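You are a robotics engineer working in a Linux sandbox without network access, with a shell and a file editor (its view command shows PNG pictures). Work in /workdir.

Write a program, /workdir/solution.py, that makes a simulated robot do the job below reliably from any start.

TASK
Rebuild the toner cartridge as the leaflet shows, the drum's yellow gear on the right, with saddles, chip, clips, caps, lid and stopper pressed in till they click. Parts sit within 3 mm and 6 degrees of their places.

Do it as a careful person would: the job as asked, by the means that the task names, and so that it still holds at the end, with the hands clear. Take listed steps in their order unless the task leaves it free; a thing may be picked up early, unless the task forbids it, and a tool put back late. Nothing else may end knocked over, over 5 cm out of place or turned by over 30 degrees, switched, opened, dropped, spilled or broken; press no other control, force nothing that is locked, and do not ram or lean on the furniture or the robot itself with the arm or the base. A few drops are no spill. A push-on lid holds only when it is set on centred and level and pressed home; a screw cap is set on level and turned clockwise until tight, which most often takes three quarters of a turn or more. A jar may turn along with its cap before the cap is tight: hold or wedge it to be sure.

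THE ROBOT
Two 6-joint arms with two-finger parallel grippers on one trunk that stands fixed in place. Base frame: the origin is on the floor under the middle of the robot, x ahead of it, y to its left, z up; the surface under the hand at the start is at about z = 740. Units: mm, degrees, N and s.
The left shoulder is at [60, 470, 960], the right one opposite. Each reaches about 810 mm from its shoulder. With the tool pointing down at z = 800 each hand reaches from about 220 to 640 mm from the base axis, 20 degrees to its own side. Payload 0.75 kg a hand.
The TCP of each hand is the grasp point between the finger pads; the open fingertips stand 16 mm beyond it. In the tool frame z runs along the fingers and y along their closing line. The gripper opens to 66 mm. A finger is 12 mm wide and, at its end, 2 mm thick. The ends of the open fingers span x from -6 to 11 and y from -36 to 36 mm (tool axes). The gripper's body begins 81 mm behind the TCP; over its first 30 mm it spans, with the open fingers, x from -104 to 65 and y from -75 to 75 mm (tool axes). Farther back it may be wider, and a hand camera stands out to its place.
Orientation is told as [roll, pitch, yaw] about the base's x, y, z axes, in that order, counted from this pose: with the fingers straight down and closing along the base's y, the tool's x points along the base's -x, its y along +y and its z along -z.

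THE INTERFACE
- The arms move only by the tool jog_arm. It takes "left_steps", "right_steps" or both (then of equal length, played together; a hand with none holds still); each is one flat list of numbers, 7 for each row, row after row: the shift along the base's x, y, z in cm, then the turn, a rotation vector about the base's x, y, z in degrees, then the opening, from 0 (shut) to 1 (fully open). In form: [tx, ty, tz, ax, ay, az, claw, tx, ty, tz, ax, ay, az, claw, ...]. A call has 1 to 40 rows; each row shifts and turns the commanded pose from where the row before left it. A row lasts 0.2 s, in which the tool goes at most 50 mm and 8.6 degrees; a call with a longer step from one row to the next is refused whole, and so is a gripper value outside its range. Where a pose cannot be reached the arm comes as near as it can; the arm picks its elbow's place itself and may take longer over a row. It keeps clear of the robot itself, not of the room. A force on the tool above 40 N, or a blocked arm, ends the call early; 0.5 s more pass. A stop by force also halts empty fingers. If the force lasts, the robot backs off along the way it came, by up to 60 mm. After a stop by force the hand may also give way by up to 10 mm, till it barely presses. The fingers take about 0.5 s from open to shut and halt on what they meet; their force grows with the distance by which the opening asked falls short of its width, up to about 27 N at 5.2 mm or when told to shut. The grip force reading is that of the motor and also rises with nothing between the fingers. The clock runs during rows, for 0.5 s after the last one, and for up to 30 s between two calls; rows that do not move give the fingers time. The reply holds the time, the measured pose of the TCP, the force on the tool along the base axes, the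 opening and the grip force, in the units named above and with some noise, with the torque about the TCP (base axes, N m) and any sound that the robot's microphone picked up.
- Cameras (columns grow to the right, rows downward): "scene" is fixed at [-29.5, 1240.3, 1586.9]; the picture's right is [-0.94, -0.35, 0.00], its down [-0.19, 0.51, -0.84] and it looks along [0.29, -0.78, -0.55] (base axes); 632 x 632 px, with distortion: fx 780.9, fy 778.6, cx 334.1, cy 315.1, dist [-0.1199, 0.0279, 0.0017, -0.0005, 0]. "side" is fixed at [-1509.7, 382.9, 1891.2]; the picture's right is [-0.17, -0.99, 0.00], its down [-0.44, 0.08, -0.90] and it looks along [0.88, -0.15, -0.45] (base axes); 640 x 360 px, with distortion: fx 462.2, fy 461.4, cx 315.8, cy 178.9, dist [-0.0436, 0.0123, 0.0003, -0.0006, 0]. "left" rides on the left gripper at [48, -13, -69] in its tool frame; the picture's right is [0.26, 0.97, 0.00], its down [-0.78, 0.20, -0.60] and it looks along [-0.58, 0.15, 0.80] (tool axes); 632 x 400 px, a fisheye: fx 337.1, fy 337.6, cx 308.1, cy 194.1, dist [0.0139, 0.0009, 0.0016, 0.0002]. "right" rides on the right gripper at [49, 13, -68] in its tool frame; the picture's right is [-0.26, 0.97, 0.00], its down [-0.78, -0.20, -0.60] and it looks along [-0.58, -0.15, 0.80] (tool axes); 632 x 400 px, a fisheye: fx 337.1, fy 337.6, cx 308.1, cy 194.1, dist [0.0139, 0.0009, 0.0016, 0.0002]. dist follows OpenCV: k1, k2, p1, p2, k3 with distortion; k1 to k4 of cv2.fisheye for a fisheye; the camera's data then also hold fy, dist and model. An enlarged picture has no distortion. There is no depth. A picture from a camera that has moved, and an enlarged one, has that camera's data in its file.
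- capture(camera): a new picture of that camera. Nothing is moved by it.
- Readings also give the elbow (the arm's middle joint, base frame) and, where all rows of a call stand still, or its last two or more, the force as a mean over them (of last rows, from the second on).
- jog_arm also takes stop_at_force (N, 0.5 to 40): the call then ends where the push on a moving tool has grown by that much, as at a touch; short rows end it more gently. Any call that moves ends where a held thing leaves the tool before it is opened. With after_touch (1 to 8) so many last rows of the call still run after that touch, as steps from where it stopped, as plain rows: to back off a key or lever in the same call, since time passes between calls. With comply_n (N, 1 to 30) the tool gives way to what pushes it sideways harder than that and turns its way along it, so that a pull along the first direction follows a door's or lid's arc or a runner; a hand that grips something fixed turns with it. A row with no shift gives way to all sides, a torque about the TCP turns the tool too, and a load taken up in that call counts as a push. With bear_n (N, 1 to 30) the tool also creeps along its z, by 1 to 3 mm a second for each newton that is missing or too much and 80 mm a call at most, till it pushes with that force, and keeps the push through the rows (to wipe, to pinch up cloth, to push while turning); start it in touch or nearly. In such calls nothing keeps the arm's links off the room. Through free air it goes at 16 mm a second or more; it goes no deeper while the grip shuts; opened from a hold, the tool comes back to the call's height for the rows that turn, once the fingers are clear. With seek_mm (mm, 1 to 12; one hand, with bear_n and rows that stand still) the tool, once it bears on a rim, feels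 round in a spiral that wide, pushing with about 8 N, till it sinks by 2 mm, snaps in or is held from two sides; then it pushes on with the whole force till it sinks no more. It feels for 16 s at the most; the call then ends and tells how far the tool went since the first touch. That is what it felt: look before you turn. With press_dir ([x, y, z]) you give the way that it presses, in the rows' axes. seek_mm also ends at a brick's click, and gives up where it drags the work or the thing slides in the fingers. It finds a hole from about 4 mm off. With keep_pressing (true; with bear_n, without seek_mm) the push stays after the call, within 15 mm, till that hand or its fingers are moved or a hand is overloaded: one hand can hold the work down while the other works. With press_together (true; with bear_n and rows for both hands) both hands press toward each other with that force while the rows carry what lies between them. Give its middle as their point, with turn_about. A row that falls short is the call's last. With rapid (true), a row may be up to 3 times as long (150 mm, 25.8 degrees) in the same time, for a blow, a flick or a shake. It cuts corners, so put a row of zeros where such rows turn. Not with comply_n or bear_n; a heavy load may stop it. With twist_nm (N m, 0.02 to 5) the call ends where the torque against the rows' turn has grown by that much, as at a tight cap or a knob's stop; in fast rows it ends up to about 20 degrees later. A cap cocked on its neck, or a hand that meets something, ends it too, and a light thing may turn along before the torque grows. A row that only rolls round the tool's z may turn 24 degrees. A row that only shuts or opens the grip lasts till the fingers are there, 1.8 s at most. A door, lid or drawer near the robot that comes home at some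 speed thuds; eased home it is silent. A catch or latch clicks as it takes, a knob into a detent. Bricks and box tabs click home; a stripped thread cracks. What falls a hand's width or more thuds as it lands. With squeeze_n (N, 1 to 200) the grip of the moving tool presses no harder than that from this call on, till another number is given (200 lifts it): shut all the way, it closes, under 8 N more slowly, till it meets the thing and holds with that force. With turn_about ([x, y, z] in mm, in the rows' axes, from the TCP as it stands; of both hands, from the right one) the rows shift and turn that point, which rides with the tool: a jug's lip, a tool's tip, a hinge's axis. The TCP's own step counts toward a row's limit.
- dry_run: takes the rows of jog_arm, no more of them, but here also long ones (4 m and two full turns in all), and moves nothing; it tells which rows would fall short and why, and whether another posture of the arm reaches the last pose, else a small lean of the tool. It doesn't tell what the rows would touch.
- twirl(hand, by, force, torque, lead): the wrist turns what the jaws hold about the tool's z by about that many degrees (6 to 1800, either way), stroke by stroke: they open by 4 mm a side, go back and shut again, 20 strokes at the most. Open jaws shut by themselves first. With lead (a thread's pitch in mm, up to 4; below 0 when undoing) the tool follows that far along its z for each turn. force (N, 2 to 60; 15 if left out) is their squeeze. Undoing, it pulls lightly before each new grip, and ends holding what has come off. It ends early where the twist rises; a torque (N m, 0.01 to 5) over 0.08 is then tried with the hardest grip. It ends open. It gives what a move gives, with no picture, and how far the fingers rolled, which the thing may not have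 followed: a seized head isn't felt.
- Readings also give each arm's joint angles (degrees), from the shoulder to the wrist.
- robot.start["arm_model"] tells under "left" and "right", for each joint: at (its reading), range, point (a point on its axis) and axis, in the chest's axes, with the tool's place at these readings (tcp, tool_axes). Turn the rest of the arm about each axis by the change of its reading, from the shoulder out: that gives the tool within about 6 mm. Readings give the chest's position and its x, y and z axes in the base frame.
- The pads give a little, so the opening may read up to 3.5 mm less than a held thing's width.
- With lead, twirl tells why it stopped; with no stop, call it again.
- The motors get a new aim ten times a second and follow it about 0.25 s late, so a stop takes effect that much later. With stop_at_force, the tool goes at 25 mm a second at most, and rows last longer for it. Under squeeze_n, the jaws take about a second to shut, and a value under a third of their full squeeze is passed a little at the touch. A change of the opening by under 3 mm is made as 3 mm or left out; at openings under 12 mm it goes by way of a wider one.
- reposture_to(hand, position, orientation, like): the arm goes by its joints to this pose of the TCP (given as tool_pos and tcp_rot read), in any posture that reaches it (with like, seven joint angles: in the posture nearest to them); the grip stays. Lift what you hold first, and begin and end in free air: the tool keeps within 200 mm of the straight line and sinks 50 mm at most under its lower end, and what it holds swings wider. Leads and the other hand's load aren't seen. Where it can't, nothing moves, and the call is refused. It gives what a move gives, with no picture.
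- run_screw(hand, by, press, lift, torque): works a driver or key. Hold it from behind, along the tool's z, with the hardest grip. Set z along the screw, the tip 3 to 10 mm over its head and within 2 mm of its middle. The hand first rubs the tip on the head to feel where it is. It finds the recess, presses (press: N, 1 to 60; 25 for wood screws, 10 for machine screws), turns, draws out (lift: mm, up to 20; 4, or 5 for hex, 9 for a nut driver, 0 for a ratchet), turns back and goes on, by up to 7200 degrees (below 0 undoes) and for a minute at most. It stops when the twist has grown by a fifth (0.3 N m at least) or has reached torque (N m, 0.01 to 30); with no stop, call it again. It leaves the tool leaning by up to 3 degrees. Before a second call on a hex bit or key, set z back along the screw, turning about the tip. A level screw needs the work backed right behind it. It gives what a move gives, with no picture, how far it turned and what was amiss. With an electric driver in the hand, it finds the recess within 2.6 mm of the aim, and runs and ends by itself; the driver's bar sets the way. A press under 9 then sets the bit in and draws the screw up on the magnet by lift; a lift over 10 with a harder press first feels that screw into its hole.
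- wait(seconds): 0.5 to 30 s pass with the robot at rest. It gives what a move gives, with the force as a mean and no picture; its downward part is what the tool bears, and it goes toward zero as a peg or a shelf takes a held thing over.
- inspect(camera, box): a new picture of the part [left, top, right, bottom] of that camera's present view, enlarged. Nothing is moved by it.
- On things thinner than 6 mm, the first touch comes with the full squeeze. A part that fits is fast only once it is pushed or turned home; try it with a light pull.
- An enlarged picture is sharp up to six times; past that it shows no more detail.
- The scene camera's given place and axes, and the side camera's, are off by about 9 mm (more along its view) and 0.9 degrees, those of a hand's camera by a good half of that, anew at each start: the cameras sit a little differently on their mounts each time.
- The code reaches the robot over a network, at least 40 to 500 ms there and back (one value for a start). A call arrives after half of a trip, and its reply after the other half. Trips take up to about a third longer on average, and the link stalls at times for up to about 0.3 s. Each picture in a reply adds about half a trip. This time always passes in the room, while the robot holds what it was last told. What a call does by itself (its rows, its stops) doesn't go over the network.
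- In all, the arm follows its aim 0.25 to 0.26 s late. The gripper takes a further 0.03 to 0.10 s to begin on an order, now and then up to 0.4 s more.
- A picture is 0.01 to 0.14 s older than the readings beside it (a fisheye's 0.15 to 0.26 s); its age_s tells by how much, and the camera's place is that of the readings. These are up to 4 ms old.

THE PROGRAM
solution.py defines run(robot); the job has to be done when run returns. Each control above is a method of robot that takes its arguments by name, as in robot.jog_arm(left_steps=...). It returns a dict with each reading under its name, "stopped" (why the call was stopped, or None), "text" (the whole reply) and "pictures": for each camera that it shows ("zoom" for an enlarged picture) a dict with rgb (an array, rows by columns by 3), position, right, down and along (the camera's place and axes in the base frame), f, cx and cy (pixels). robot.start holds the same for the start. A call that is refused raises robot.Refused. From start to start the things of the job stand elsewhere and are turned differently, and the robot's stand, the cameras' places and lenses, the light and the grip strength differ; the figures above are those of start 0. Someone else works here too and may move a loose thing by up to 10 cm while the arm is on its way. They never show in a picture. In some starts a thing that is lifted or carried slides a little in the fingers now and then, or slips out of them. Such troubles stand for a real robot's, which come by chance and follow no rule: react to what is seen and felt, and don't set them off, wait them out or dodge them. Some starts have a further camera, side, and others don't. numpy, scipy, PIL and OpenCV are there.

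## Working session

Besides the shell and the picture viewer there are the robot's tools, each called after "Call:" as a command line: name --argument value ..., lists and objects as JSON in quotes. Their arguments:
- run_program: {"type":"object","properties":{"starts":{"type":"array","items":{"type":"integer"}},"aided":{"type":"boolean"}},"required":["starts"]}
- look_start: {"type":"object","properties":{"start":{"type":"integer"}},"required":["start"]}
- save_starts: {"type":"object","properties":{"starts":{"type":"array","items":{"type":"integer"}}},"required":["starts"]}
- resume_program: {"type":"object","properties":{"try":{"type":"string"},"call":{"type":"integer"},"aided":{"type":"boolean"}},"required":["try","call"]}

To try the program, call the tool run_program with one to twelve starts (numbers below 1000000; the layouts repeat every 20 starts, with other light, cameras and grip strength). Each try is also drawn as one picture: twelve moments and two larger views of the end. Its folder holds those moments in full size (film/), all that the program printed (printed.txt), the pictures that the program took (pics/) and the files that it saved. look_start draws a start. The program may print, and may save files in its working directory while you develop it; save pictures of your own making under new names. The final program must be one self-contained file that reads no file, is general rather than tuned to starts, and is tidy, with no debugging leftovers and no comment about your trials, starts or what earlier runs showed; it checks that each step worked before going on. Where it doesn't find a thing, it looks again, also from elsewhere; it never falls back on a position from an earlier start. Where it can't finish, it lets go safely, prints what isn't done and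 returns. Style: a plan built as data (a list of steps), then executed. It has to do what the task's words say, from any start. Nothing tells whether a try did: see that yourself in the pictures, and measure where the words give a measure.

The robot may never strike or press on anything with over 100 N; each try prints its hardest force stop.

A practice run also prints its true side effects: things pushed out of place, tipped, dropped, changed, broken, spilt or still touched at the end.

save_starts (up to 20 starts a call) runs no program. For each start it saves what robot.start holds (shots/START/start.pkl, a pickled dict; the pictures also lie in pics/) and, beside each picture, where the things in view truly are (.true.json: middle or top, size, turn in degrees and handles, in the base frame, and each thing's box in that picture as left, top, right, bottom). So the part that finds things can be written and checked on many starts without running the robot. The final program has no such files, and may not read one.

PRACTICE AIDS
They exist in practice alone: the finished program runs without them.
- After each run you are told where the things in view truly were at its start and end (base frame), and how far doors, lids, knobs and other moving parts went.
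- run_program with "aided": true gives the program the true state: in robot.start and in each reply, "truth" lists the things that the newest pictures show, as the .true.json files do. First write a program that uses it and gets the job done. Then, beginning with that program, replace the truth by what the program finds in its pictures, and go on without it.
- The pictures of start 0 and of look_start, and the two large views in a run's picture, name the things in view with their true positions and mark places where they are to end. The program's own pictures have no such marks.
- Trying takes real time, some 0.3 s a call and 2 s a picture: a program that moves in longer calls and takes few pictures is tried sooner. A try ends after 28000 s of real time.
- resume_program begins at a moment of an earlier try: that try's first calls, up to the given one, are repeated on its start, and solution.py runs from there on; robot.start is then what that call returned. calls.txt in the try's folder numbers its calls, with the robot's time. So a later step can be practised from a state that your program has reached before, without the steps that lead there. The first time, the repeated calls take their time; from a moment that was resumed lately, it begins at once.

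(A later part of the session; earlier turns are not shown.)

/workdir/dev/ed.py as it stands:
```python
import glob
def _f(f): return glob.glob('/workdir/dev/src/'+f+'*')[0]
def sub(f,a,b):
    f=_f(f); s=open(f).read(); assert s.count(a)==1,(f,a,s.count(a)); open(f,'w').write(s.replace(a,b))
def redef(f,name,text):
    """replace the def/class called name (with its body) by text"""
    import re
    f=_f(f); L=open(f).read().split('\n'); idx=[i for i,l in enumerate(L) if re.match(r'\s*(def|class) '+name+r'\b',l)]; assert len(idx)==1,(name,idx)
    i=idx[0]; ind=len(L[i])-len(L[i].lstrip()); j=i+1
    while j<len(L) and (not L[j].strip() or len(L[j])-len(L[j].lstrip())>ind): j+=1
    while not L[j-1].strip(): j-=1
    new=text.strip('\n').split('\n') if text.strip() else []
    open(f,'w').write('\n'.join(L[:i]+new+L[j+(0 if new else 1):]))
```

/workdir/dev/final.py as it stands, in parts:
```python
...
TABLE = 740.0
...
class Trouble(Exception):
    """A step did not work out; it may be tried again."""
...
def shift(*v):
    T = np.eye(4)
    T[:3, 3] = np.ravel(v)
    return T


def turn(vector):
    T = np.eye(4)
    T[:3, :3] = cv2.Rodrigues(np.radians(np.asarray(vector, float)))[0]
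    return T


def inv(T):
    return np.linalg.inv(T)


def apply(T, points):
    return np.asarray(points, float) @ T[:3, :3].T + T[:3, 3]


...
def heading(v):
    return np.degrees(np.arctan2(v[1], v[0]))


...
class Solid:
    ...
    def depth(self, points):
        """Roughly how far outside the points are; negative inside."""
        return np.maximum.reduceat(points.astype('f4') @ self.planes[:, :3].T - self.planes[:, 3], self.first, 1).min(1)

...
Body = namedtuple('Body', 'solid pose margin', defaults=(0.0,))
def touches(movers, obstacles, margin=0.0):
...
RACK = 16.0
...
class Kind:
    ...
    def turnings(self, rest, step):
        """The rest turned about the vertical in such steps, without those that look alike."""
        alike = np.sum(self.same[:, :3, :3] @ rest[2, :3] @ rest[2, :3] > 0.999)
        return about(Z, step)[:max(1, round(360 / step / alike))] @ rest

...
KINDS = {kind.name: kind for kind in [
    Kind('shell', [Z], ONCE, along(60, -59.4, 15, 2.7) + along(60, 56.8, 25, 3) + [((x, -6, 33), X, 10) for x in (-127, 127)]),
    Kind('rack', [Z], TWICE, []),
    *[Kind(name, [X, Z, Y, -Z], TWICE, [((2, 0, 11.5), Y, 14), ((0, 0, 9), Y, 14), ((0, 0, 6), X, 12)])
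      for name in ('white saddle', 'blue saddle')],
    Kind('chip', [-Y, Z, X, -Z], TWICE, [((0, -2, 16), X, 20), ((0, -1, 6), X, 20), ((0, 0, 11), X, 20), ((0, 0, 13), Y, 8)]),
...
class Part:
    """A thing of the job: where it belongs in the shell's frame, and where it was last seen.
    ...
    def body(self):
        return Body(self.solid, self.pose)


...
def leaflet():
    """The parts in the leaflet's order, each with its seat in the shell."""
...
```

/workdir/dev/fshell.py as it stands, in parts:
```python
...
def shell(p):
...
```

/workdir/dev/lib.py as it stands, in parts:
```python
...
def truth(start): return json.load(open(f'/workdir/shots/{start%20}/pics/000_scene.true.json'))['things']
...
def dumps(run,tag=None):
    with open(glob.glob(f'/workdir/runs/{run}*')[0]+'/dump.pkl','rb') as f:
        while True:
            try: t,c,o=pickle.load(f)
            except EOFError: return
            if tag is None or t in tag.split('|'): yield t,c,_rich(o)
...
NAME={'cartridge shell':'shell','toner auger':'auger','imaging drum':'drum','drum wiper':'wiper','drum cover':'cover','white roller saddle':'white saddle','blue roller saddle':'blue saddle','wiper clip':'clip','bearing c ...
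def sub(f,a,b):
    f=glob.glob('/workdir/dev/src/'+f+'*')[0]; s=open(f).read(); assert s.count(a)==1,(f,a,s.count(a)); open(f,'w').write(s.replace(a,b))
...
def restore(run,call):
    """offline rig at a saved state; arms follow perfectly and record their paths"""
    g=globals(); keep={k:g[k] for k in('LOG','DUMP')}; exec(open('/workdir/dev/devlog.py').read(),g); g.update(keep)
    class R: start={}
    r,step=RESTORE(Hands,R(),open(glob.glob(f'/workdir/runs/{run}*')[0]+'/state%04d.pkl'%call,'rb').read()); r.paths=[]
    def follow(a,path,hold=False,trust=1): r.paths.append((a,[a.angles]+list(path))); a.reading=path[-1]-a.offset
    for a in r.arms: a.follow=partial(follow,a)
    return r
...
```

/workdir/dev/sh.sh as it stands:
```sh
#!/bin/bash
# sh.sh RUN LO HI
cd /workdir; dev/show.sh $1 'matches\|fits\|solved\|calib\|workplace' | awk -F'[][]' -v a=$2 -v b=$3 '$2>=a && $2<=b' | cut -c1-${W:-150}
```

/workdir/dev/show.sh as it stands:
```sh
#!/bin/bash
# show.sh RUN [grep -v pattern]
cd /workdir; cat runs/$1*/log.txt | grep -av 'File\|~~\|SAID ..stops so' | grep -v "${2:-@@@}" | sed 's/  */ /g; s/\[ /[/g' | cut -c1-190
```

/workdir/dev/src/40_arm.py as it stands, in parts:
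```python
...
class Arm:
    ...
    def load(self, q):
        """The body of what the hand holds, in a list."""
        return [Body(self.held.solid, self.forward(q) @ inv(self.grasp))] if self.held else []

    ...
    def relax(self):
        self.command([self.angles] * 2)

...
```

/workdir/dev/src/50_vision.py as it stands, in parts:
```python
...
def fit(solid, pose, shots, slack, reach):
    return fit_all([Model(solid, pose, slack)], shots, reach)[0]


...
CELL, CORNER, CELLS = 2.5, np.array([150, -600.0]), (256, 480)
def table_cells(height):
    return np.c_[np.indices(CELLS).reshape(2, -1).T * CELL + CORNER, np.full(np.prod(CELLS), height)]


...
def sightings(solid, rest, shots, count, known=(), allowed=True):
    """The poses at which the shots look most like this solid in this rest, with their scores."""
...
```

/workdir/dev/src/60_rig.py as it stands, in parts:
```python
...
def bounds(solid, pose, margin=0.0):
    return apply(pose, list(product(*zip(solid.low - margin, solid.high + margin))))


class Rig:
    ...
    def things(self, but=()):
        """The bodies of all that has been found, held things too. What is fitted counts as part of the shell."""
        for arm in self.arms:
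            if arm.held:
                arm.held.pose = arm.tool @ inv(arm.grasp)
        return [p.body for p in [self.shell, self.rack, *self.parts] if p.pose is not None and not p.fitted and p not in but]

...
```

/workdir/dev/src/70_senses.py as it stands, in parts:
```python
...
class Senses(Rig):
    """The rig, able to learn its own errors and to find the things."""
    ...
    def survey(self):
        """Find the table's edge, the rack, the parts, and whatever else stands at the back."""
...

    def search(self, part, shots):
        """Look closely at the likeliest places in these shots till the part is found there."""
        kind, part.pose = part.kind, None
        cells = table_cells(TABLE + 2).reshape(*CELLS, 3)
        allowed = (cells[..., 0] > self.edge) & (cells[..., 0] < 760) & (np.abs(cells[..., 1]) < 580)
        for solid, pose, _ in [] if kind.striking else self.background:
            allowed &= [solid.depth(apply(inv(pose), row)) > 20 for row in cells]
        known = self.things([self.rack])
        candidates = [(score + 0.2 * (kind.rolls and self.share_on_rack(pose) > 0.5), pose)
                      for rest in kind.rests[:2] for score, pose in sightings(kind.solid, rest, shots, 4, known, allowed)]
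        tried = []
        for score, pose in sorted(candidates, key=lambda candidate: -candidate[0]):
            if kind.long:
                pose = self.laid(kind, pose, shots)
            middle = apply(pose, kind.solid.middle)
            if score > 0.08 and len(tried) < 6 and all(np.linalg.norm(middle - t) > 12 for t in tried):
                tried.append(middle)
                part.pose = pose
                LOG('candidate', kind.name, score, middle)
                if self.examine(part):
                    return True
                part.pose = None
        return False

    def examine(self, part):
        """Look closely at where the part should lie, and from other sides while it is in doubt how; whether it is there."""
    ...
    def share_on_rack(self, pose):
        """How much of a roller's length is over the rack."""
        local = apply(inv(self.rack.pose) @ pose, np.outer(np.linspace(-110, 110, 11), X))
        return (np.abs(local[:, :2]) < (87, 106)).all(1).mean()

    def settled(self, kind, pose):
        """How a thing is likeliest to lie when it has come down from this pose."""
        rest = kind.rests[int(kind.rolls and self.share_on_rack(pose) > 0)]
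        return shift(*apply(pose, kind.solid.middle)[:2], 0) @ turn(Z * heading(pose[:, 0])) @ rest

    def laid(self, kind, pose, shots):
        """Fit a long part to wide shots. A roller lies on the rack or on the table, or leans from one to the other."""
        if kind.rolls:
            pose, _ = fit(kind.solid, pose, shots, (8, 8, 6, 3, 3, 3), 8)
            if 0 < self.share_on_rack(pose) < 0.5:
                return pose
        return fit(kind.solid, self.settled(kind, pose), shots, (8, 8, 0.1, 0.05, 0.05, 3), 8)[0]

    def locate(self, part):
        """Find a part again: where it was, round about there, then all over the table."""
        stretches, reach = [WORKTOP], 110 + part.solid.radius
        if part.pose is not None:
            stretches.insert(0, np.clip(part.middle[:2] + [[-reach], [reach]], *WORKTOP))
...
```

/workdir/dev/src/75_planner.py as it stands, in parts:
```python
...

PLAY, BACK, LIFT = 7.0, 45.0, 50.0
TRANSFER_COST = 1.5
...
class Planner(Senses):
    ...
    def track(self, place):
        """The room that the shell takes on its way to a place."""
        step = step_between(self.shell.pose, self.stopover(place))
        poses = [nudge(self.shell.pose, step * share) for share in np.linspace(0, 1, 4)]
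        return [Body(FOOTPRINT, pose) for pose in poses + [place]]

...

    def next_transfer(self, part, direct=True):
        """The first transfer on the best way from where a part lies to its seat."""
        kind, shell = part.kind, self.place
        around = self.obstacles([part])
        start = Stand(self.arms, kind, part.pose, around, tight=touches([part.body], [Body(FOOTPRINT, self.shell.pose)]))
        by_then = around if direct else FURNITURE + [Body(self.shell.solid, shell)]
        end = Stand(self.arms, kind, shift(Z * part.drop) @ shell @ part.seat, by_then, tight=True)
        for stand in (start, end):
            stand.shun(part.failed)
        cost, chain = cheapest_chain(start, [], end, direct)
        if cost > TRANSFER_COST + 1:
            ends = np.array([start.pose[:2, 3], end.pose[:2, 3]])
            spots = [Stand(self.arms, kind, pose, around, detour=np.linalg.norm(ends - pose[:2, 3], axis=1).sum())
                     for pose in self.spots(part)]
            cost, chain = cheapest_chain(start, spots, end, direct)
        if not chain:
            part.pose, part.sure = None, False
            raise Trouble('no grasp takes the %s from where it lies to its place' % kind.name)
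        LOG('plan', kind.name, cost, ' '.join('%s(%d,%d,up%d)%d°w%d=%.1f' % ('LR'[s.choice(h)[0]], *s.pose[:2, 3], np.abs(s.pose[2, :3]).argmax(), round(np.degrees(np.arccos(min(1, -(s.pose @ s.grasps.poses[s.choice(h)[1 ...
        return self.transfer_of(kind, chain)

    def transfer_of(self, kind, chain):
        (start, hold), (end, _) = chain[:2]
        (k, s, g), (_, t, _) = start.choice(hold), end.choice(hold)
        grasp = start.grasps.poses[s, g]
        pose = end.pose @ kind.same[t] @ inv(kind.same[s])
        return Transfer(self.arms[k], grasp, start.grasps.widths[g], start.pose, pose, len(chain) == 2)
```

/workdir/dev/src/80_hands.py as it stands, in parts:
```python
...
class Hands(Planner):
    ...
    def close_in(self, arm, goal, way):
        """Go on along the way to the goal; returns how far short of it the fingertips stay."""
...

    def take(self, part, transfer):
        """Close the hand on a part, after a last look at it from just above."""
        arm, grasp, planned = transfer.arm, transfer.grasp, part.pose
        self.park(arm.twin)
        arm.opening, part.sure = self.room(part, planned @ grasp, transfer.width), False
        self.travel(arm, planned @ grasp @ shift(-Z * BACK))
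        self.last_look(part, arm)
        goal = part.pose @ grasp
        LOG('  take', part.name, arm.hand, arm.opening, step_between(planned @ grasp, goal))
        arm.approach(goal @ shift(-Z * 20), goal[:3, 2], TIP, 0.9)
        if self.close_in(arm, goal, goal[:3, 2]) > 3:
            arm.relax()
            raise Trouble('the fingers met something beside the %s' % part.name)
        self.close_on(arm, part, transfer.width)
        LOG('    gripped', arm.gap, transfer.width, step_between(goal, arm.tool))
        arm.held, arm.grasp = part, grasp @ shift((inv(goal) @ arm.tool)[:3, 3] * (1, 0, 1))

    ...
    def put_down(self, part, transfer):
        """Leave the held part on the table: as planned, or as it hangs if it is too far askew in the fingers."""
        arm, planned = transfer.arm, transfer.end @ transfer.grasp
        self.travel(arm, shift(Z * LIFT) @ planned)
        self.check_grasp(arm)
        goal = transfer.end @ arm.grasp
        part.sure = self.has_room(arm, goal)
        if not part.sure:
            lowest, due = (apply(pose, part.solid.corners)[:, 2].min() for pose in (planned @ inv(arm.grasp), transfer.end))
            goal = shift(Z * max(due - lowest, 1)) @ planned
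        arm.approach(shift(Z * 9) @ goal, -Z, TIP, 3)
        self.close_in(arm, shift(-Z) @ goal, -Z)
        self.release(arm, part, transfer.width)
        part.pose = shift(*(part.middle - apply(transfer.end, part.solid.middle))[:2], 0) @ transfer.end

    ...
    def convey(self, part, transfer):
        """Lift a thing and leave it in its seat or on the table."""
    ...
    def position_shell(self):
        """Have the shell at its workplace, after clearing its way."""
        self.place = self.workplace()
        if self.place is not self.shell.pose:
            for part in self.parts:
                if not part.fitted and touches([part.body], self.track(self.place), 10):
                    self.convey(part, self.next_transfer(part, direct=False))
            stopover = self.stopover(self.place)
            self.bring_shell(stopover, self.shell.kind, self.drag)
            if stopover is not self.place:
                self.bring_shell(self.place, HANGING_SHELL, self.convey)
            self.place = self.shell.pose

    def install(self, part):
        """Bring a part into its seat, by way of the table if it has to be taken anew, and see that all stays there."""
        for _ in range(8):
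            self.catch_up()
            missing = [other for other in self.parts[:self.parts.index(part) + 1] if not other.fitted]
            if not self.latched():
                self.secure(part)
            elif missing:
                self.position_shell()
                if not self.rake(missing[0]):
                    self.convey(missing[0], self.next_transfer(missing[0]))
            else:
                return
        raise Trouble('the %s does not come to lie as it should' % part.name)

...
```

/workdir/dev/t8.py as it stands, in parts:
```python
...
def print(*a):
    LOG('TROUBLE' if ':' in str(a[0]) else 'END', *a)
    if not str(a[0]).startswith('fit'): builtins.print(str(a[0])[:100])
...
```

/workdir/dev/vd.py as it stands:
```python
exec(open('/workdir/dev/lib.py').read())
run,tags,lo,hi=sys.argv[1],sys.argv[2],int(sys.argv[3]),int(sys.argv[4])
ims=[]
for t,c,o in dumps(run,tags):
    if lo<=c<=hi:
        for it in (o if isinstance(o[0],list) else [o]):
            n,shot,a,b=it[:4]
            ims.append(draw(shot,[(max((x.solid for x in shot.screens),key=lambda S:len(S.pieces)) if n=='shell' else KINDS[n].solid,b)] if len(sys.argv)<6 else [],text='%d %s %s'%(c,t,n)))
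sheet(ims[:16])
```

```bash
cd /workdir; export OMP_NUM_THREADS=1 OPENBLAS_NUM_THREADS=1; W=170 dev/sh.sh 051_start108 176 240 | head -60; python3 dev/vd.py 051_start108 'recognise' 205 436
```

```text
[179] in hand blue saddle 0.96 [-0.03 -0.04 0.02 0.02 0.76 0.15] 13.3 True
[180] approach 1 0.69
[181] close in 13.31 [1.68 4.17 13.31]
[184] plan charge roller 2.16 L(446,241,up2)0°w12=0.1 L(336,255,up2)0°w12=0.2 L(336,255,up2)0°w12=0.2 L(377,-10,up2)10°w12=0.1
[189] last look charge roller 1.37 [1.48 -1.96 -0.06 0. -0. 0.02]
[189] take charge roller left 24 [1.49 -1.96 -0.06 0. -0. 0.02]
[191] approach 2 0.68
[192] close in -1.73 [0.85 -0.79 -1.73]
[193] gripped 10.7 12 [0.59 -0.73 -1.82 -0.15 -0.19 -0.18]
[196] in hand charge roller 0.98 [0.18 0.3 -0.13 -0.01 0.49 -0.24] 10.7 True
[199] in hand charge roller 1.0 [0.01 -0.01 0.04 0. 0. 0.09] 10.7 True
[200] approach 1 0.2
[203] close in 1.55 [-0.37 0.51 1.55]
[206] plan cap 4.82 R(297,17,up0)45°w52=1.6 R(396,-195,up2)45°w52=1.1 R(396,-195,up2)0°w52=0.4 R(396,-137,up2)0°w52=0.2
[210] last look cap 0.02 [-2.17 1.78 0.57 0. -0. 1.07]
[210] TROUBLE fit the chip: the cap is not where it was
[213] STEP 2 fit the chip
[217] find shell 0.72 [0.38 0.11 0.09 -0.02 -0.01 -0.13]
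[219] recognise cap 0.09 0.03 [294.64 29.12 750.82] [-0. -0. 1.] 24
[234] candidate cap 0.81 [290. 90. 750.45]
[237] recognise cap 1.11 0.34 [293.8 86.02 746.4 ] [1. 0. -0.] -1
[237] background {-280: 690, -250: 690, -220: 690, -190: 690, -160: 690, -130: 690, -100: 690, -70: 690, -40: 690, -10: 690, 20: 690, 50: 690, 80: 670, 110: 670}
[237] plan clip 1.88 R(423,-83,up2)0°w13=0.1 R(396,-180,up2)0°w13=0.1 R(396,-180,up2)0°w13=0.1 R(356,-112,up2)0°w13=0.1
```

View /workdir/dev/m.png

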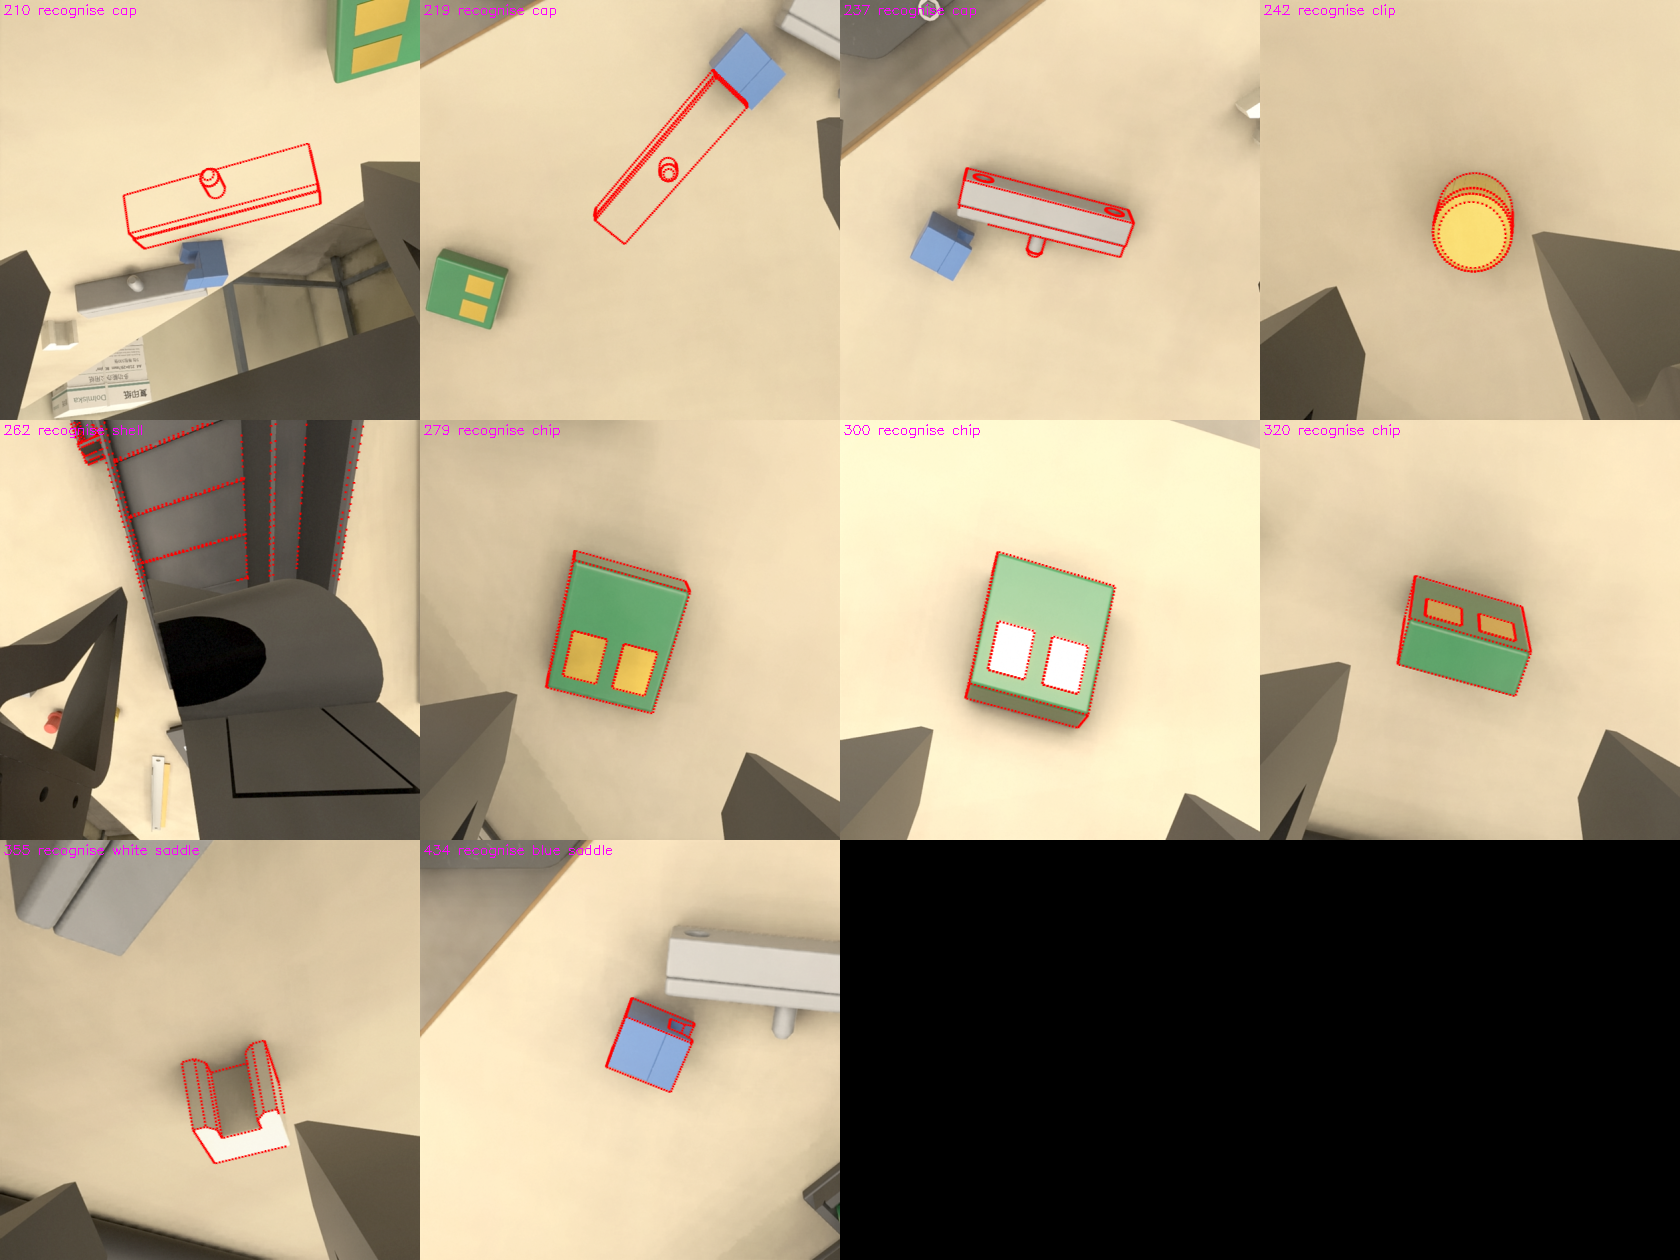

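```bash
cd /workdir; export OMP_NUM_THREADS=1 OPENBLAS_NUM_THREADS=1; grep -a -H 'left the tool' runs/04[2-9]*/log.txt runs/05*/log.txt | grep -a TROUBLE | cut -c1-90 | sed 's/runs.//; s/.log.txt//'; ls -d runs/04[2-9]* runs/05* | wc -l; python3 - <<'E'
import glob,re,numpy as np
v=[]
for f in sorted(glob.glob('/workdir/runs/04[4-9]*/log.txt')+glob.glob('/workdir/runs/05*/log.txt')):
    held=False
    for l in open(f,errors='ignore'):
        if 'gripped' in l: held=True
        if ' take ' in l or 'rake' in l: held=False
        m=re.search(r'close in (-?[\d.]+)',l)
        if m and held: v.append((float(m.group(1)),f.split('/')[-2],l.split()[0]))
a=np.array([x[0] for x in v]); print(len(a),np.percentile(a,[50,90,99])); print(sorted(v)[-14:])
E
```

```text
042_start46:[661] TROUBLE fit the wiper: the right arm was stopped: stopped i
044_start78:[575] TROUBLE fit the developer roller: the right arm was stopped
046_start79:[451] TROUBLE fit the charge roller: the left arm was stopped: st
049_start89:[328] TROUBLE fit the chip: the left arm was stopped: stopped in 
051_start109:[918] TROUBLE fit the cover: the right arm was stopped: stopped 
72
446 [1.175 2.18  3.462]
[(2.9, '051_start106', '[223]'), (2.91, '050_start95', '[167]'), (2.94, '044_start68', '[371]'), (2.95, '044_start66', '[196]'), (3.01, '044_start72', '[248]'), (3.06, '050_start119', '[178]'), (3.2, '051_start109', '[230]'), (3.31, '051_start106', '[260]'), (3.44, '049_start86', '[238]'), (3.48, '049_start86', '[256]'), (3.93, '049_start89', '[247]'), (4.01, '050_start92', '[270]'), (4.06, '049_start89', '[190]'), (13.31, '051_start108', '[181]')]
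```

```bash
cd /workdir; export OMP_NUM_THREADS=1 OPENBLAS_NUM_THREADS=1; python3 - <<'E'
import glob,re,json,numpy as np
for f in sorted(glob.glob('/workdir/runs/04[4-9]*/log.txt')+glob.glob('/workdir/runs/05*/log.txt')):
    st=int(f.split('start')[1].split('/')[0])
    m=re.search(r'rack \[ *([-\d.]+) +([-\d.]+).*\] ([\d.]+)',open(f,errors='ignore').read())
    if not m: continue
    T=json.load(open(f'/workdir/shots/{st%20}/pics/000_scene.true.json'))['things']
    r=[t for t in T if 'rest' in t['name']]
    if not r:
        c=[np.array(t['centre']) for t in T if t['name'] in('toner auger','developer roller')]; c=(c[0]+c[1])/2
    else: c=np.array(r[0]['centre'])
    e=np.array([float(m.group(1)),float(m.group(2))])-c[:2]
    print(st,np.round(e).astype(int),m.group(3),end=' | ')
E
```

```text
66 [-11  -3] 0.26 | 67 [ 9 -1] 0.26 | 68 [ 2 -1] 0.47 | 69 [-3 -1] 0.46 | 70 [-5  1] 0.46 | 71 [-2  1] 0.47 | 72 [-4  0] 0.45 | 78 [-5 -3] 0.41 | 83 [-3  2] 0.56 | 85 [ 4 -6] 0.39 | 73 [-3  0] 0.51 | 74 [ 5 -7] 0.47 | 75 [-1  0] 0.45 | 76 [-1 -3] 0.27 | 77 [ 3 -1] 0.26 | 79 [ -8 -26] 0.4 | 80 [ 1 -1] 0.55 | 81 [2 4] 0.39 | 82 [2 6] 0.41 | 98 [-2 -1] 0.38 | 118 [-6 -2] 0.48 | 90 [-3  0] 0.38 | 103 [-3  2] 0.5 | 110 [-5  7] 0.27 | 84 [-4 -4] 0.35 | 86 [-5  0] 0.43 | 87 [ 8 -6] 0.55 | 88 [ 3 -2] 0.53 | 89 [ 0 -1] 0.4 | 91 [-4  1] 0.54 | 97 [ 2 -1] 0.33 | 99 [5 9] 0.45 | 100 [ 3 -1] 0.45 | 107 [ 9 -6] 0.41 | 117 [ 0 -9] 0.21 | 119 [ 1 -1] 0.51 | 138 [-5 -1] 0.44 | 92 [-5  2] 0.43 | 93 [-3  1] 0.42 | 94 [ 5 -7] 0.49 | 95 [-1 -1] 0.47 | 96 [-1  0] 0.47 | 101 [ 0 -5] 0.34 | 102 [2 6] 0.56 | 104 [-5 -3] 0.42 | 105 [ 0 -7] 0.41 | 106 [-6  1] 0.37 | 108 [ 3 -1] 0.46 | 109 [-5 -1] 0.4 | 111 [-3  1] 0.51 | 123 [-27  14] 0.43 | 130 [-2  1] 0.35 | 
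```

```bash
cd /workdir; for f in $(grep -a -l 'left the tool' runs/0[2-5]*/log.txt); do echo "== $f"; grep -a -B7 -A6 'TROUBLE.*left the tool' $f | grep -av 'fits\|matches\|shell \[\|joint' | sed 's/  */ /g' | cut -c1-150; done
```

```text
== runs/040_start48/log.txt
[924] last look clip 1.3 [-1.01 1.47 1.12 -0. -0.08 8.9 ]
[924] take clip right 25 [-1.08 1.93 1.12 -0. -0.08 8.9 ]
[926] approach 2 0.94
[928] close in -0.06 [ 0.12 -0.73 -0.06]
[929] gripped 12.0 13 [ 0.09 -0.67 -0.26 -0.16 -0.17 0.54]
[930] SAID ['stopped in row 9 (right hand): the held thing left the tool; the commanded pose is now the measured one']
[930] TROUBLE fit the clip: the right arm was stopped: stopped in row 9 (right hand): the held thing left the tool; the commanded pose is now the meas
[935] STEP 15 fit the clip
[937] find shell 0.66 [-3.15 -4.55 1.15 0.15 0.45 0.25]
[939] recognise clip 0.79 0.19 [ 342.54 -113.92 813.42] [-0. -0. 1.] -1
== runs/042_start46/log.txt
[656] last look wiper 0.89 [ 0.23 -2.13 -1.89 -0.01 -0. 0.06]
[656] take wiper right 13.6 [ 0.24 -2.13 -1.89 -0.01 -0. 0.06]
[658] approach 2 0.85
[659] close in 0.43 [ 2.26 -0.74 0.19]
[660] gripped 1.1 1.6 [ 1.94 -0.45 -0.1 0.06 0.1 -0.11]
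[661] SAID ['stopped in row 9 (right hand): the held thing left the tool; the commanded pose is now the measured one']
[661] TROUBLE fit the wiper: the right arm was stopped: stopped in row 9 (right hand): the held thing left the tool; the commanded pose is now the mea
[667] STEP 10 fit the wiper
[670] find shell 0.68 [0.47 0.45 1. 0.41 0.3 0.01]
== runs/044_start78/log.txt
[569] approach 3 0.75
[571] close in 0.8 [0.48 0.48 0.74]
[572] gripped 12.3 14 [0.81 0.87 0.49 0.38 0.14 0.19]
[574] in hand developer roller 0.7 [-7.15 -1.11 -3.02 -0.07 -0.17 0.16] 11.8 True
[575] SAID ['stopped in row 7 (right hand): the held thing left the tool; the commanded pose is now the measured one']
[575] TROUBLE fit the developer roller: the right arm was stopped: stopped in row 7 (right hand): the held thing left the tool; the commanded pose is 
[580] STEP 6 fit the developer roller
[583] find shell 0.68 [-4.25 -0.29 1.36 0.16 0.09 -0.34]
== runs/046_start79/log.txt
[446] last look charge roller 1.35 [-0.59 1.18 -0.22 0.01 -0. 0.01]
[446] take charge roller left 24 [-0.59 1.18 -0.22 0.01 -0. 0.01]
[448] approach 2 0.76
[449] close in 0.79 [1.04 0.06 0.79]
[450] gripped 10.9 12 [0.1 0.1 0.7 0.3 0.15 0.38]
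[451] SAID ['stopped in row 10 (left hand): the held thing left the tool; the commanded pose is now the measured one']
[451] TROUBLE fit the charge roller: the left arm was stopped: stopped in row 10 (left hand): the held thing left the tool; the commanded pose is now 
[457] STEP 5 fit the charge roller
[460] find shell 0.66 [ 0.05 0.18 0.08 -0.03 -0.2 -0.01]
== runs/049_start89/log.txt
[321] in hand chip 0.97 [-0.02 0.03 0.03 -0.07 -0.14 -0.21] 18.8 True
[328] SAID ['stopped in row 8 (left hand): the held thing left the tool; the commanded pose is now the measured one']
[328] TROUBLE fit the chip: the left arm was stopped: stopped in row 8 (left hand): the held thing left the tool; the commanded pose is now the measur
[334] STEP 2 fit the chip
[337] find shell 0.74 [-0.62 0.08 -0.27 -0.01 0.15 0.19]
== runs/051_start109/log.txt
[913] close in 0.87 [ 0.93 -0.29 0.8 ]
[914] gripped 47.3 48 [ 0.99 0.1 0.7 0.16 -0.24 0.08]
[917] in hand cover 0.92 [ 0.32 -0.07 -0.39 0.08 0.03 0.05] 47.3 True
[918] SAID ['stopped in row 11 (right hand): the held thing left the tool; the commanded pose is now the measured one']
[918] TROUBLE fit the cover: the right arm was stopped: stopped in row 11 (right hand): the held thing left the tool; the commanded pose is now the me
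[924] STEP 16 fit the cover
[927] find shell 0.68 [ 0.49 0.07 1.34 0.25 0.22 -0. ]
```

```bash
cd /workdir; export OMP_NUM_THREADS=1 OPENBLAS_NUM_THREADS=1; cat > dev/t_s.py <<'E'
exec(open('/workdir/dev/lib.py').read())
def LOG(*a): pass
import sys
runs=sorted(glob.glob('/workdir/runs/04[6-9]*')+glob.glob('/workdir/runs/05*'))[int(sys.argv[1])::2]
for d in runs:
    run=d.split('/')[-1]; st=int(run.split('start')[1])
    x=next(dumps(run,'survey'),None)
    if not x: continue
    shots=x[2]; out=[]
    for t in truth(st):
        n=NAME.get(t['name'],t['name'])
        if n in KINDS and KINDS[n].rolls:
            k=KINDS[n]; up=t['centre'][2]>760; res=[]
            for rest in k.rests:
                c=[p for s,p in sightings(k.solid,rest,shots,3) if np.linalg.norm(apply(p,k.solid.middle)[:2]-t['centre'][:2])<25]
                if not c: res.append((0,0)); continue
                free,ff=fit(k.solid,c[0],shots,(8,8,6,3,3,3),8)
                p=shift(*apply(free,k.solid.middle)[:2],0)@turn(Z*heading(free[:,0]))@rest
                res.append((fit(k.solid,p,shots,(8,8,0.1,.05,.05,3),8)[1],apply(free,k.solid.middle)[2]-t['centre'][2]))
            a,b=res[::-1] if up else res
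            out.append('%s%s %.2f/%.2f dz %.0f/%.0f'%(n[:2],'^' if up else '_',a[0],b[0],a[1],b[1]))
    print(st,' | '.join(out),flush=True)
E
(timeout 560 python3 dev/t_s.py 0 > /tmp/a0 &  timeout 560 python3 dev/t_s.py 1 > /tmp/a1; wait); cat /tmp/a0 /tmp/a1
```

```text
73 ch^ 0.78/0.34 dz 1/1 | au^ 0.47/0.00 dz 3/0 | de^ 0.77/0.41 dz 1/-12 | dr^ 0.64/0.33 dz 1/-10
75 ch^ 0.65/0.00 dz 1/0 | au^ 0.47/0.31 dz 2/-14 | de^ 0.54/0.33 dz 1/-10 | dr^ 0.55/0.35 dz -1/-10
77 ch^ 0.82/0.46 dz -0/-13 | au^ 0.00/0.00 dz 0/0 | de^ 0.77/0.36 dz 1/-18 | dr^ 0.66/0.32 dz 0/-21
80 ch^ 0.90/0.00 dz -0/0 | au^ 0.50/0.00 dz 1/0 | de^ 0.77/0.46 dz 0/-16 | dr_ 0.64/0.26 dz 1/10
82 ch^ 0.54/0.41 dz -1/-1 | au^ 0.46/0.25 dz 2/2 | de^ 0.50/0.31 dz -0/-8 | dr_ 0.54/0.23 dz -0/-0
74 ch^ 0.84/0.42 dz -0/-0 | au^ 0.00/0.00 dz 0/0 | de^ 0.70/0.49 dz 1/-19 | dr^ 0.67/0.41 dz -0/-13
76 ch^ 0.87/0.53 dz 1/-16 | au^ 0.51/0.00 dz 2/0 | de^ 0.73/0.46 dz 1/-15 | dr^ 0.77/0.33 dz -0/-0
79 ch^ 0.81/0.00 dz 1/0 | au^ 0.50/0.00 dz 2/0 | de^ 0.68/0.38 dz 1/-11 | dr^ 0.74/0.31 dz -1/-1
81 ch^ 0.47/0.28 dz -3/-3 | au^ 0.55/0.26 dz -0/-0 | de^ 0.50/0.38 dz -1/-13 | dr^ 0.52/0.33 dz -1/-11
98 ch^ 0.72/0.54 dz 2/2 | au^ 0.46/0.00 dz 3/0 | de^ 0.61/0.43 dz 1/-10 | dr_ 0.41/0.36 dz 0/1
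118 ch^ 0.71/0.46 dz 1/1 | au^ 0.51/0.00 dz 3/0 | de^ 0.70/0.39 dz 2/1 | dr_ 0.42/0.40 dz 2/3
103 ch^ 0.74/0.30 dz -1/-1 | au^ 0.55/0.00 dz 0/0 | de^ 0.61/0.41 dz -0/-13 | dr^ 0.61/0.34 dz -0/-8
84 ch^ 0.67/0.00 dz 1/0 | au^ 0.35/0.19 dz 3/-5 | de^ 0.42/0.32 dz 3/-15 | dr^ 0.52/0.24 dz 2/-9
87 ch^ 0.83/0.52 dz -0/-0 | au^ 0.51/0.00 dz 1/0 | de^ 0.78/0.41 dz 0/-13 | dr_ 0.56/0.39 dz 0/0
89 ch^ 0.71/0.64 dz 1/-17 | au^ 0.50/0.00 dz 3/0 | de^ 0.68/0.56 dz 1/-11 | dr^ 0.68/0.36 dz 0/-16
97 ch^ 0.58/0.36 dz 3/-2 | au^ 0.48/0.27 dz 3/-1 | de^ 0.54/0.36 dz 3/-15 | dr^ 0.67/0.33 dz 2/-24
100 ch^ 0.74/0.00 dz 1/0 | au^ 0.49/0.00 dz 2/0 | de^ 0.61/0.29 dz 1/-15 | dr_ 0.51/0.24 dz 2/15
117 ch^ 0.79/0.00 dz 1/0 | au^ 0.53/0.00 dz 2/0 | de^ 0.71/0.35 dz 1/-11 | dr^ 0.70/0.39 dz 1/-19
138 ch^ 0.71/0.69 dz 0/-7 | au^ 0.49/0.00 dz 2/0 | de^ 0.68/0.35 dz 0/0 | dr_ 0.46/0.35 dz -3/2
93 ch^ 0.57/0.26 dz -1/-5 | au^ 0.50/0.00 dz -1/0 | de^ 0.46/0.37 dz -4/-5 | dr^ 0.51/0.30 dz -3/-7
95 ch^ 0.54/0.40 dz -2/-14 | au^ 0.53/0.00 dz -1/0 | de^ 0.50/0.42 dz -2/-19 | dr^ 0.58/0.48 dz -2/-19
101 ch^ 0.77/0.46 dz -0/-0 | au^ 0.58/0.26 dz 1/1 | de^ 0.65/0.30 dz -0/-8 | dr^ 0.54/0.31 dz -0/-3
104 ch^ 0.77/0.00 dz 1/0 | au^ 0.52/0.35 dz 2/-18 | de^ 0.66/0.47 dz 2/-15 | dr^ 0.57/0.43 dz 2/-12
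106 ch^ 0.68/0.00 dz -0/0 | au^ 0.58/0.00 dz 0/0 | de^ 0.60/0.32 dz -1/-11 | dr^ 0.39/0.32 dz -2/-8
109 ch^ 0.76/0.00 dz -0/0 | au^ 0.58/0.00 dz 1/0 | de^ 0.62/0.32 dz -0/-10 | dr^ 0.60/0.32 dz -1/-16
123 ch^ 0.80/0.47 dz -1/-14 | au^ 0.55/0.30 dz 0/-5 | de^ 0.69/0.35 dz -1/-7 | dr^ 0.53/0.30 dz -1/-21Traceback (most recent call last):
  File "/workdir/dev/t_s.py", line 7, in <module>
    x=next(dumps(run,'survey'),None)
  File "<string>", line 28, in dumps
FileNotFoundError: [Errno 2] No such file or directory: '/workdir/runs/047_start18/dump.pkl'
```

```bash
cd /workdir; export OMP_NUM_THREADS=1 OPENBLAS_NUM_THREADS=1; python3 - <<'E'
exec(open('/workdir/dev/ed.py').read())
redef('70','search','''
    def search(self, part, shots):
        """Look closely at the likeliest places in these shots till the part is found there."""
        kind, part.pose = part.kind, None
        cells = table_cells(TABLE + 2).reshape(*CELLS, 3)
        allowed = (cells[..., 0] > self.edge) & (cells[..., 0] < 760) & (np.abs(cells[..., 1]) < 580)
        for solid, pose, _ in [] if kind.striking else self.background:
            allowed &= [solid.depth(apply(inv(pose), row)) > 20 for row in cells]
        known, candidates, tried = self.things([self.rack]), [], []
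        for rest in kind.rests[:2]:
            for score, pose in sightings(kind.solid, rest, shots, 4, known, allowed):
                if score > 0.04:
                    merit, pose = self.laid(kind, pose, shots) if kind.rolls else (0, pose)
                    candidates.append((score + merit, pose))
        for score, pose in sorted(candidates, key=lambda candidate: -candidate[0]):
            middle = apply(pose, kind.solid.middle)
            if len(tried) < 6 and all(np.linalg.norm(middle - t) > 12 for t in tried):
                tried.append(middle)
                part.pose = pose
                LOG('candidate', kind.name, score, middle)
                if self.examine(part):
                    return True
                part.pose = None
        return False
''')
sub('70',"self.laid(kind, pose, shots) if kind.rolls else (0, pose)","self.laid(kind, pose, shots) if kind.long else (0, pose)")
redef('70','laid','''
    def laid(self, kind, pose, shots):
        """Fit a long part to wide shots; returns how likely it is to lie so, and its pose.
        A roller is likeliest to lie on the rack, else on the table, or it leans from the one to the other."""
        pose, found = fit(kind.solid, pose, shots, (8, 8, 0.1, 0.05, 0.05, 3), 8)
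        share = kind.rolls and self.share_on_rack(pose)
        if 0 < share < 0.5:
            pose, found = fit(kind.solid, pose, shots, (8, 8, 6, 3, 3, 3), 8)
            return found, pose
        supported = abs(self.settled(kind, pose)[2, 3] - pose[2, 3]) < RACK / 2
        return found + supported * (0.2 if share else 0.1), pose
''')
E
cat > dev/t_s.py <<'E'
exec(open('/workdir/dev/lib.py').read())
import sys
top=[]
def LOG(*a):
    if a[0]=='candidate': top.append(a)
runs=[d for d in sorted(glob.glob('/workdir/runs/04[4-9]*')+glob.glob('/workdir/runs/05*'))[::-1] if _o.path.exists(d+'/dump.pkl')]
if len(sys.argv)>2: runs=[d for d in runs if d.split('start')[1] in sys.argv[2:]]
for d in runs[int(sys.argv[1])::2]:
    run=d.split('/')[-1]; st=int(run.split('start')[1])
    x=next(dumps(run,'survey'),None)
    if not x: continue
    shots=x[2]; T={}
    for t in truth(st): T.setdefault(NAME.get(t['name'],t['name']),[]).append(np.array(t['centre']))
    r=Senses.__new__(Senses); r.arms=[]; r.parts=leaflet(); r.shell=Part('shell'); r.rack=Part('rack')
    t=[t for t in truth(st) if 'shell' in t['name']][0]; r.shell.pose=shift(*t['centre'][:2],740)@turn(Z*t['turn' if 'turn' in t else 'yaw'])@shift(0,9.5,0)
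    r.scan=lambda *a: shots; out=[]; t0=time.time()
    def examine(part):
        e=min((part.middle-c for c in T[part.name]),key=np.linalg.norm); ok=np.linalg.norm(e[:2])<14
        if not ok or abs(e[2])>(3 if part.kind.long else 8): out.append('%s %s %.2f %s'%(part.name,'HEIGHT' if ok else 'miss',top[-1][2],np.round(e).astype(int)))
        return ok
    r.examine=examine; r.survey()
    print(st,round(time.time()-t0),[p.name for p in r.parts if p.pose is None],' | '.join(out),flush=True)
E
python3 -c "
import json;print(json.load(open('/workdir/shots/3/pics/000_scene.true.json'))['things'][0])"
```

```text
{'name': 'cartridge shell', 'centre': [531.0, 5.0, 763.0], 'size': [264.0, 135.0, 47.0], 'yaw': -87.0, 'tilt': 0, 'foot_top_z': [740.0, 787.0], 'box': [276, 276, 392, 377]}
```

```bash
cd /workdir; export OMP_NUM_THREADS=1 OPENBLAS_NUM_THREADS=1; python3 - <<'E'
exec(open('/workdir/dev/ed.py').read())
sub('70','''                if score > 0.04:
                    merit, pose = self.laid(kind, pose, shots) if kind.long else (0, pose)
                    candidates.append((score + merit, pose))
''','''                merit, pose = self.laid(kind, pose, shots) if kind.long else (0, pose)
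                candidates.append((score + merit, pose))
''')
sub('70',"            if len(tried) < 6 and","            if score > (0.45 if kind.long else 0.08) and len(tried) < 6 and")
E
sed -i "s/t\['turn' if 'turn' in t else 'yaw'\]/t['yaw']/" dev/t_s.py; grep -n "len(tried)" dev/src/70*; (timeout 570 python3 dev/t_s.py 0 > /tmp/a0 2>&1 &  timeout 570 python3 dev/t_s.py 1 > /tmp/a1 2>&1; wait); cat /tmp/a0 /tmp/a1
```

```text
198:            if score > (0.45 if kind.long else 0.08) and len(tried) < 6 and all(np.linalg.norm(middle - t) > 12 for t in tried):
130 18 [] 
111 17 [] 
108 17 ['auger'] auger miss 1.09 [  7 -14  -1] | auger miss 1.03 [ 18 -58   0] | auger miss 0.94 [-3 22  0] | auger miss 0.73 [  6 -14 -16] | auger miss 0.67 [ 28 -97  -1] | auger miss 0.65 [ 16 -55 -16]
105 16 [] chip miss 0.69 [  8 -14   7]
102 16 [] 
96 17 [] 
94 17 [] 
92 17 [] 
119 16 [] 
107 17 [] drum miss 1.52 [ 10 -10   0] | drum HEIGHT 0.91 [  1 -12  16]
99 18 [] 
91 18 [] 
88 17 [] 
86 15 [] 
110 15 [] 
90 16 [] 
98 17 [] 
81 17 [] 
79 17 [] 
76 17 [] 
74 15 [] 
83 17 [] 
72 18 [] 
70 18 [] 
68 19 [] 
66 18 [] 
123 18 [] 
109 17 [] 
106 17 ['wiper'] wiper miss 1.26 [-11  10   0] | wiper miss 1.09 [ 10 -22   0] | wiper miss 0.98 [-34  46   0] | wiper miss 0.78 [ 34 -58   0]
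104 17 [] 
101 18 [] 
95 15 [] 
93 17 [] 
138 18 [] drum HEIGHT 1.30 [-4 -2 -4]
117 16 [] 
100 18 [] 
97 17 [] 
89 18 [] 
87 16 [] white saddle miss 0.58 [ -13 -451    0]
84 16 [] 
103 17 [] 
118 17 [] 
82 17 [] 
80 17 [] 
77 18 [] 
75 17 [] 
73 17 [] 
85 18 [] 
78 19 [] 
71 19 [] 
69 19 [] 
67 19 ['wiper'] wiper miss 1.18 [ -2 -15   0] | wiper miss 0.95 [-10 -53   0] | wiper miss 0.92 [ 7 26  0] | wiper miss 0.79 [ 88 307   0]
```

```bash
cd /workdir; export OMP_NUM_THREADS=1 OPENBLAS_NUM_THREADS=1; python3 - <<'E'
exec(open('/workdir/dev/ed.py').read())
sub('70',"            if score > (0.45 if kind.long else 0.08) and len(tried) < 6 and all(np.linalg.norm(middle - t) > 12 for t in tried):",
"            if score > least and len(tried) < 6 and all(np.linalg.norm(middle - other) > 12 for other in tried):")
sub('70',"        known, candidates, tried = self.things([self.rack]), [], []\n","        known, least, candidates, tried = self.things([self.rack]), 0.45 if kind.long else 0.08, [], []\n")
redef('75','spots','''
    def spots(self, part, avoid):
        """Poses on the free table, well away from the parts to avoid, at which a part may be put down."""
        kind, around = part.kind, self.things([part]) + self.background + self.track(self.place)
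        around += [other.body._replace(margin=ELBOW_ROOM) for other in avoid]
        cells = np.array([(x, y, TABLE + 3) for x in np.arange(self.edge + 28, 600, 15) for y in range(-480, 481, 15)
                          if np.hypot(x - 60, abs(y) - 470) < 680])
        room = np.min([solid.depth(apply(inv(pose), cells)) - margin for solid, pose, margin in around], 0)
        chosen = []
        for k in np.argsort(-np.minimum(room, 40) + np.abs(cells[:, 1]) / 20):
            if room[k] > 28 and len(chosen) < 30 and all(np.linalg.norm(cells[k] - other) > 50 for other in chosen):
                chosen.append(cells[k])
        rests = kind.rests[:1 if kind.long else 2]
        poses = [shift(*cell[:2], 0) @ pose for cell in chosen for rest in rests for pose in kind.turnings(rest, 22.5)]
        return [pose for pose in poses if bounds(part.solid, pose)[:, 0].min() > self.edge + 10
                and not touches([Body(part.solid, pose)], around, 15)]
''')
sub('75','''    def next_transfer(self, part, direct=True):
        """The first transfer on the best way from where a part lies to its seat."""''','''    def neighbours(self, part, within):
        """The other loose parts that lie so near, the nearest first."""
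        loose = [other for other in self.parts if other is not part and not other.fitted and other.pose is not None]
        return sorted((other for other in loose if touches([other.body], [part.body], within)),
                      key=lambda other: np.linalg.norm(other.middle - part.middle))

    def next_move(self, part, direct=True):
        """Which part to move next and how: this one, or else a neighbour that may keep the fingers from it."""
        if transfer := self.next_transfer(part, direct):
            return part, transfer
        for other in self.neighbours(part, ELBOW_ROOM):
            if transfer := self.next_transfer(other, False, [part]):
                return other, transfer
        part.pose, part.sure = None, False
        raise Trouble('no grasp takes the %s from where it lies to its place' % part.name)

    def next_transfer(self, part, direct, avoid=()):
        """The first transfer on the best way from where a part lies to its seat, by way of the table unless direct; or None."""''')
sub('75',"for pose in self.spots(part)]","for pose in self.spots(part, avoid)]")
sub('75','''        if not chain:
            part.pose, part.sure = None, False
            raise Trouble('no grasp takes the %s from where it lies to its place' % kind.name)
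''','')
sub('75',"        return self.transfer_of(kind, chain)\n","        return self.transfer_of(kind, chain) if chain else None\n")
sub('75',"PLAY, BACK, LIFT = 7.0, 45.0, 50.0","PLAY, BACK, LIFT, ELBOW_ROOM = 7.0, 45.0, 50.0, 45.0")
sub('80',"self.convey(part, self.next_transfer(part, direct=False))","self.convey(*self.next_move(part, direct=False))")
sub('80',"self.convey(missing[0], self.next_transfer(missing[0]))","self.convey(*self.next_move(missing[0]))")
sub('80','''            arm.relax()
            raise Trouble('the fingers met something beside the %s' % part.name)
''','''            self.give_way(arm, part)
''')
sub('80','''        self.close_in(arm, shift(-Z) @ goal, -Z)
        self.release''','''        if self.close_in(arm, shift(-Z) @ goal, -Z) > 6.5 and transfer.end is not transfer.start:
            self.give_way(arm, part)
        self.release''')
sub('80','''    def take(self, part, transfer):''','''    def give_way(self, arm, part):
        """Something unforeseen has stopped the hand at a part: any neighbour may have been moved there."""
        arm.relax()
        self.things()
        for other in self.neighbours(part, 100):
            other.sure = False
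        raise Trouble('the hand met something at the %s' % part.name)

    def take(self, part, transfer):''')
E
grep -n "def position_shell" -A16 dev/src/80*
```

```text
361:    def position_shell(self):
362-        """Have the shell at its workplace, after clearing its way."""
363-        self.place = self.workplace()
364-        if self.place is not self.shell.pose:
365-            for part in self.parts:
366-                if not part.fitted and touches([part.body], self.track(self.place), 10):
367-                    self.convey(*self.next_move(part, direct=False))
368-            stopover = self.stopover(self.place)
369-            self.bring_shell(stopover, self.shell.kind, self.drag)
370-            if stopover is not self.place:
371-                self.bring_shell(self.place, HANGING_SHELL, self.convey)
372-            self.place = self.shell.pose
373-
374-    def install(self, part):
375-        """Bring a part into its seat, by way of the table if it has to be taken anew, and see that all stays there."""
376-        for _ in range(8):
377-            self.catch_up()
```

```bash
cd /workdir; export OMP_NUM_THREADS=1 OPENBLAS_NUM_THREADS=1; python3 - <<'E'
exec(open('/workdir/dev/ed.py').read())
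sub('80',"                if not part.fitted and touches([part.body], self.track(self.place), 10):","                while not part.fitted and touches([part.body], self.track(self.place), 10):")
E
cat > dev/t_r.py <<'E'
exec(open('/workdir/dev/lib.py').read())
r=restore('051_start108',386); r.place=r.shell.pose
t=time.time(); p,tr=r.next_move(r.parts[2]); print(p.name,tr.end[:3,3],time.time()-t)
p.pose=tr.end; p,tr=r.next_move(r.parts[2]); print(p.name,tr.end[:3,3],time.time()-t)
E
python3 dev/t_r.py 2>&1 | cut -c1-200
```

```text
plan blue saddle inf 
plan cap inf 
Traceback (most recent call last):
  File "/workdir/dev/t_r.py", line 3, in <module>
    t=time.time(); p,tr=r.next_move(r.parts[2]); print(p.name,tr.end[:3,3],time.time()-t)
                        ~~~~~~~~~~~^^^^^^^^^^^^
  File "/workdir/dev/src/75_planner.py", line 183, in next_move
    raise Trouble('no grasp takes the %s from where it lies to its place' % part.name)
Trouble: no grasp takes the blue saddle from where it lies to its place
```

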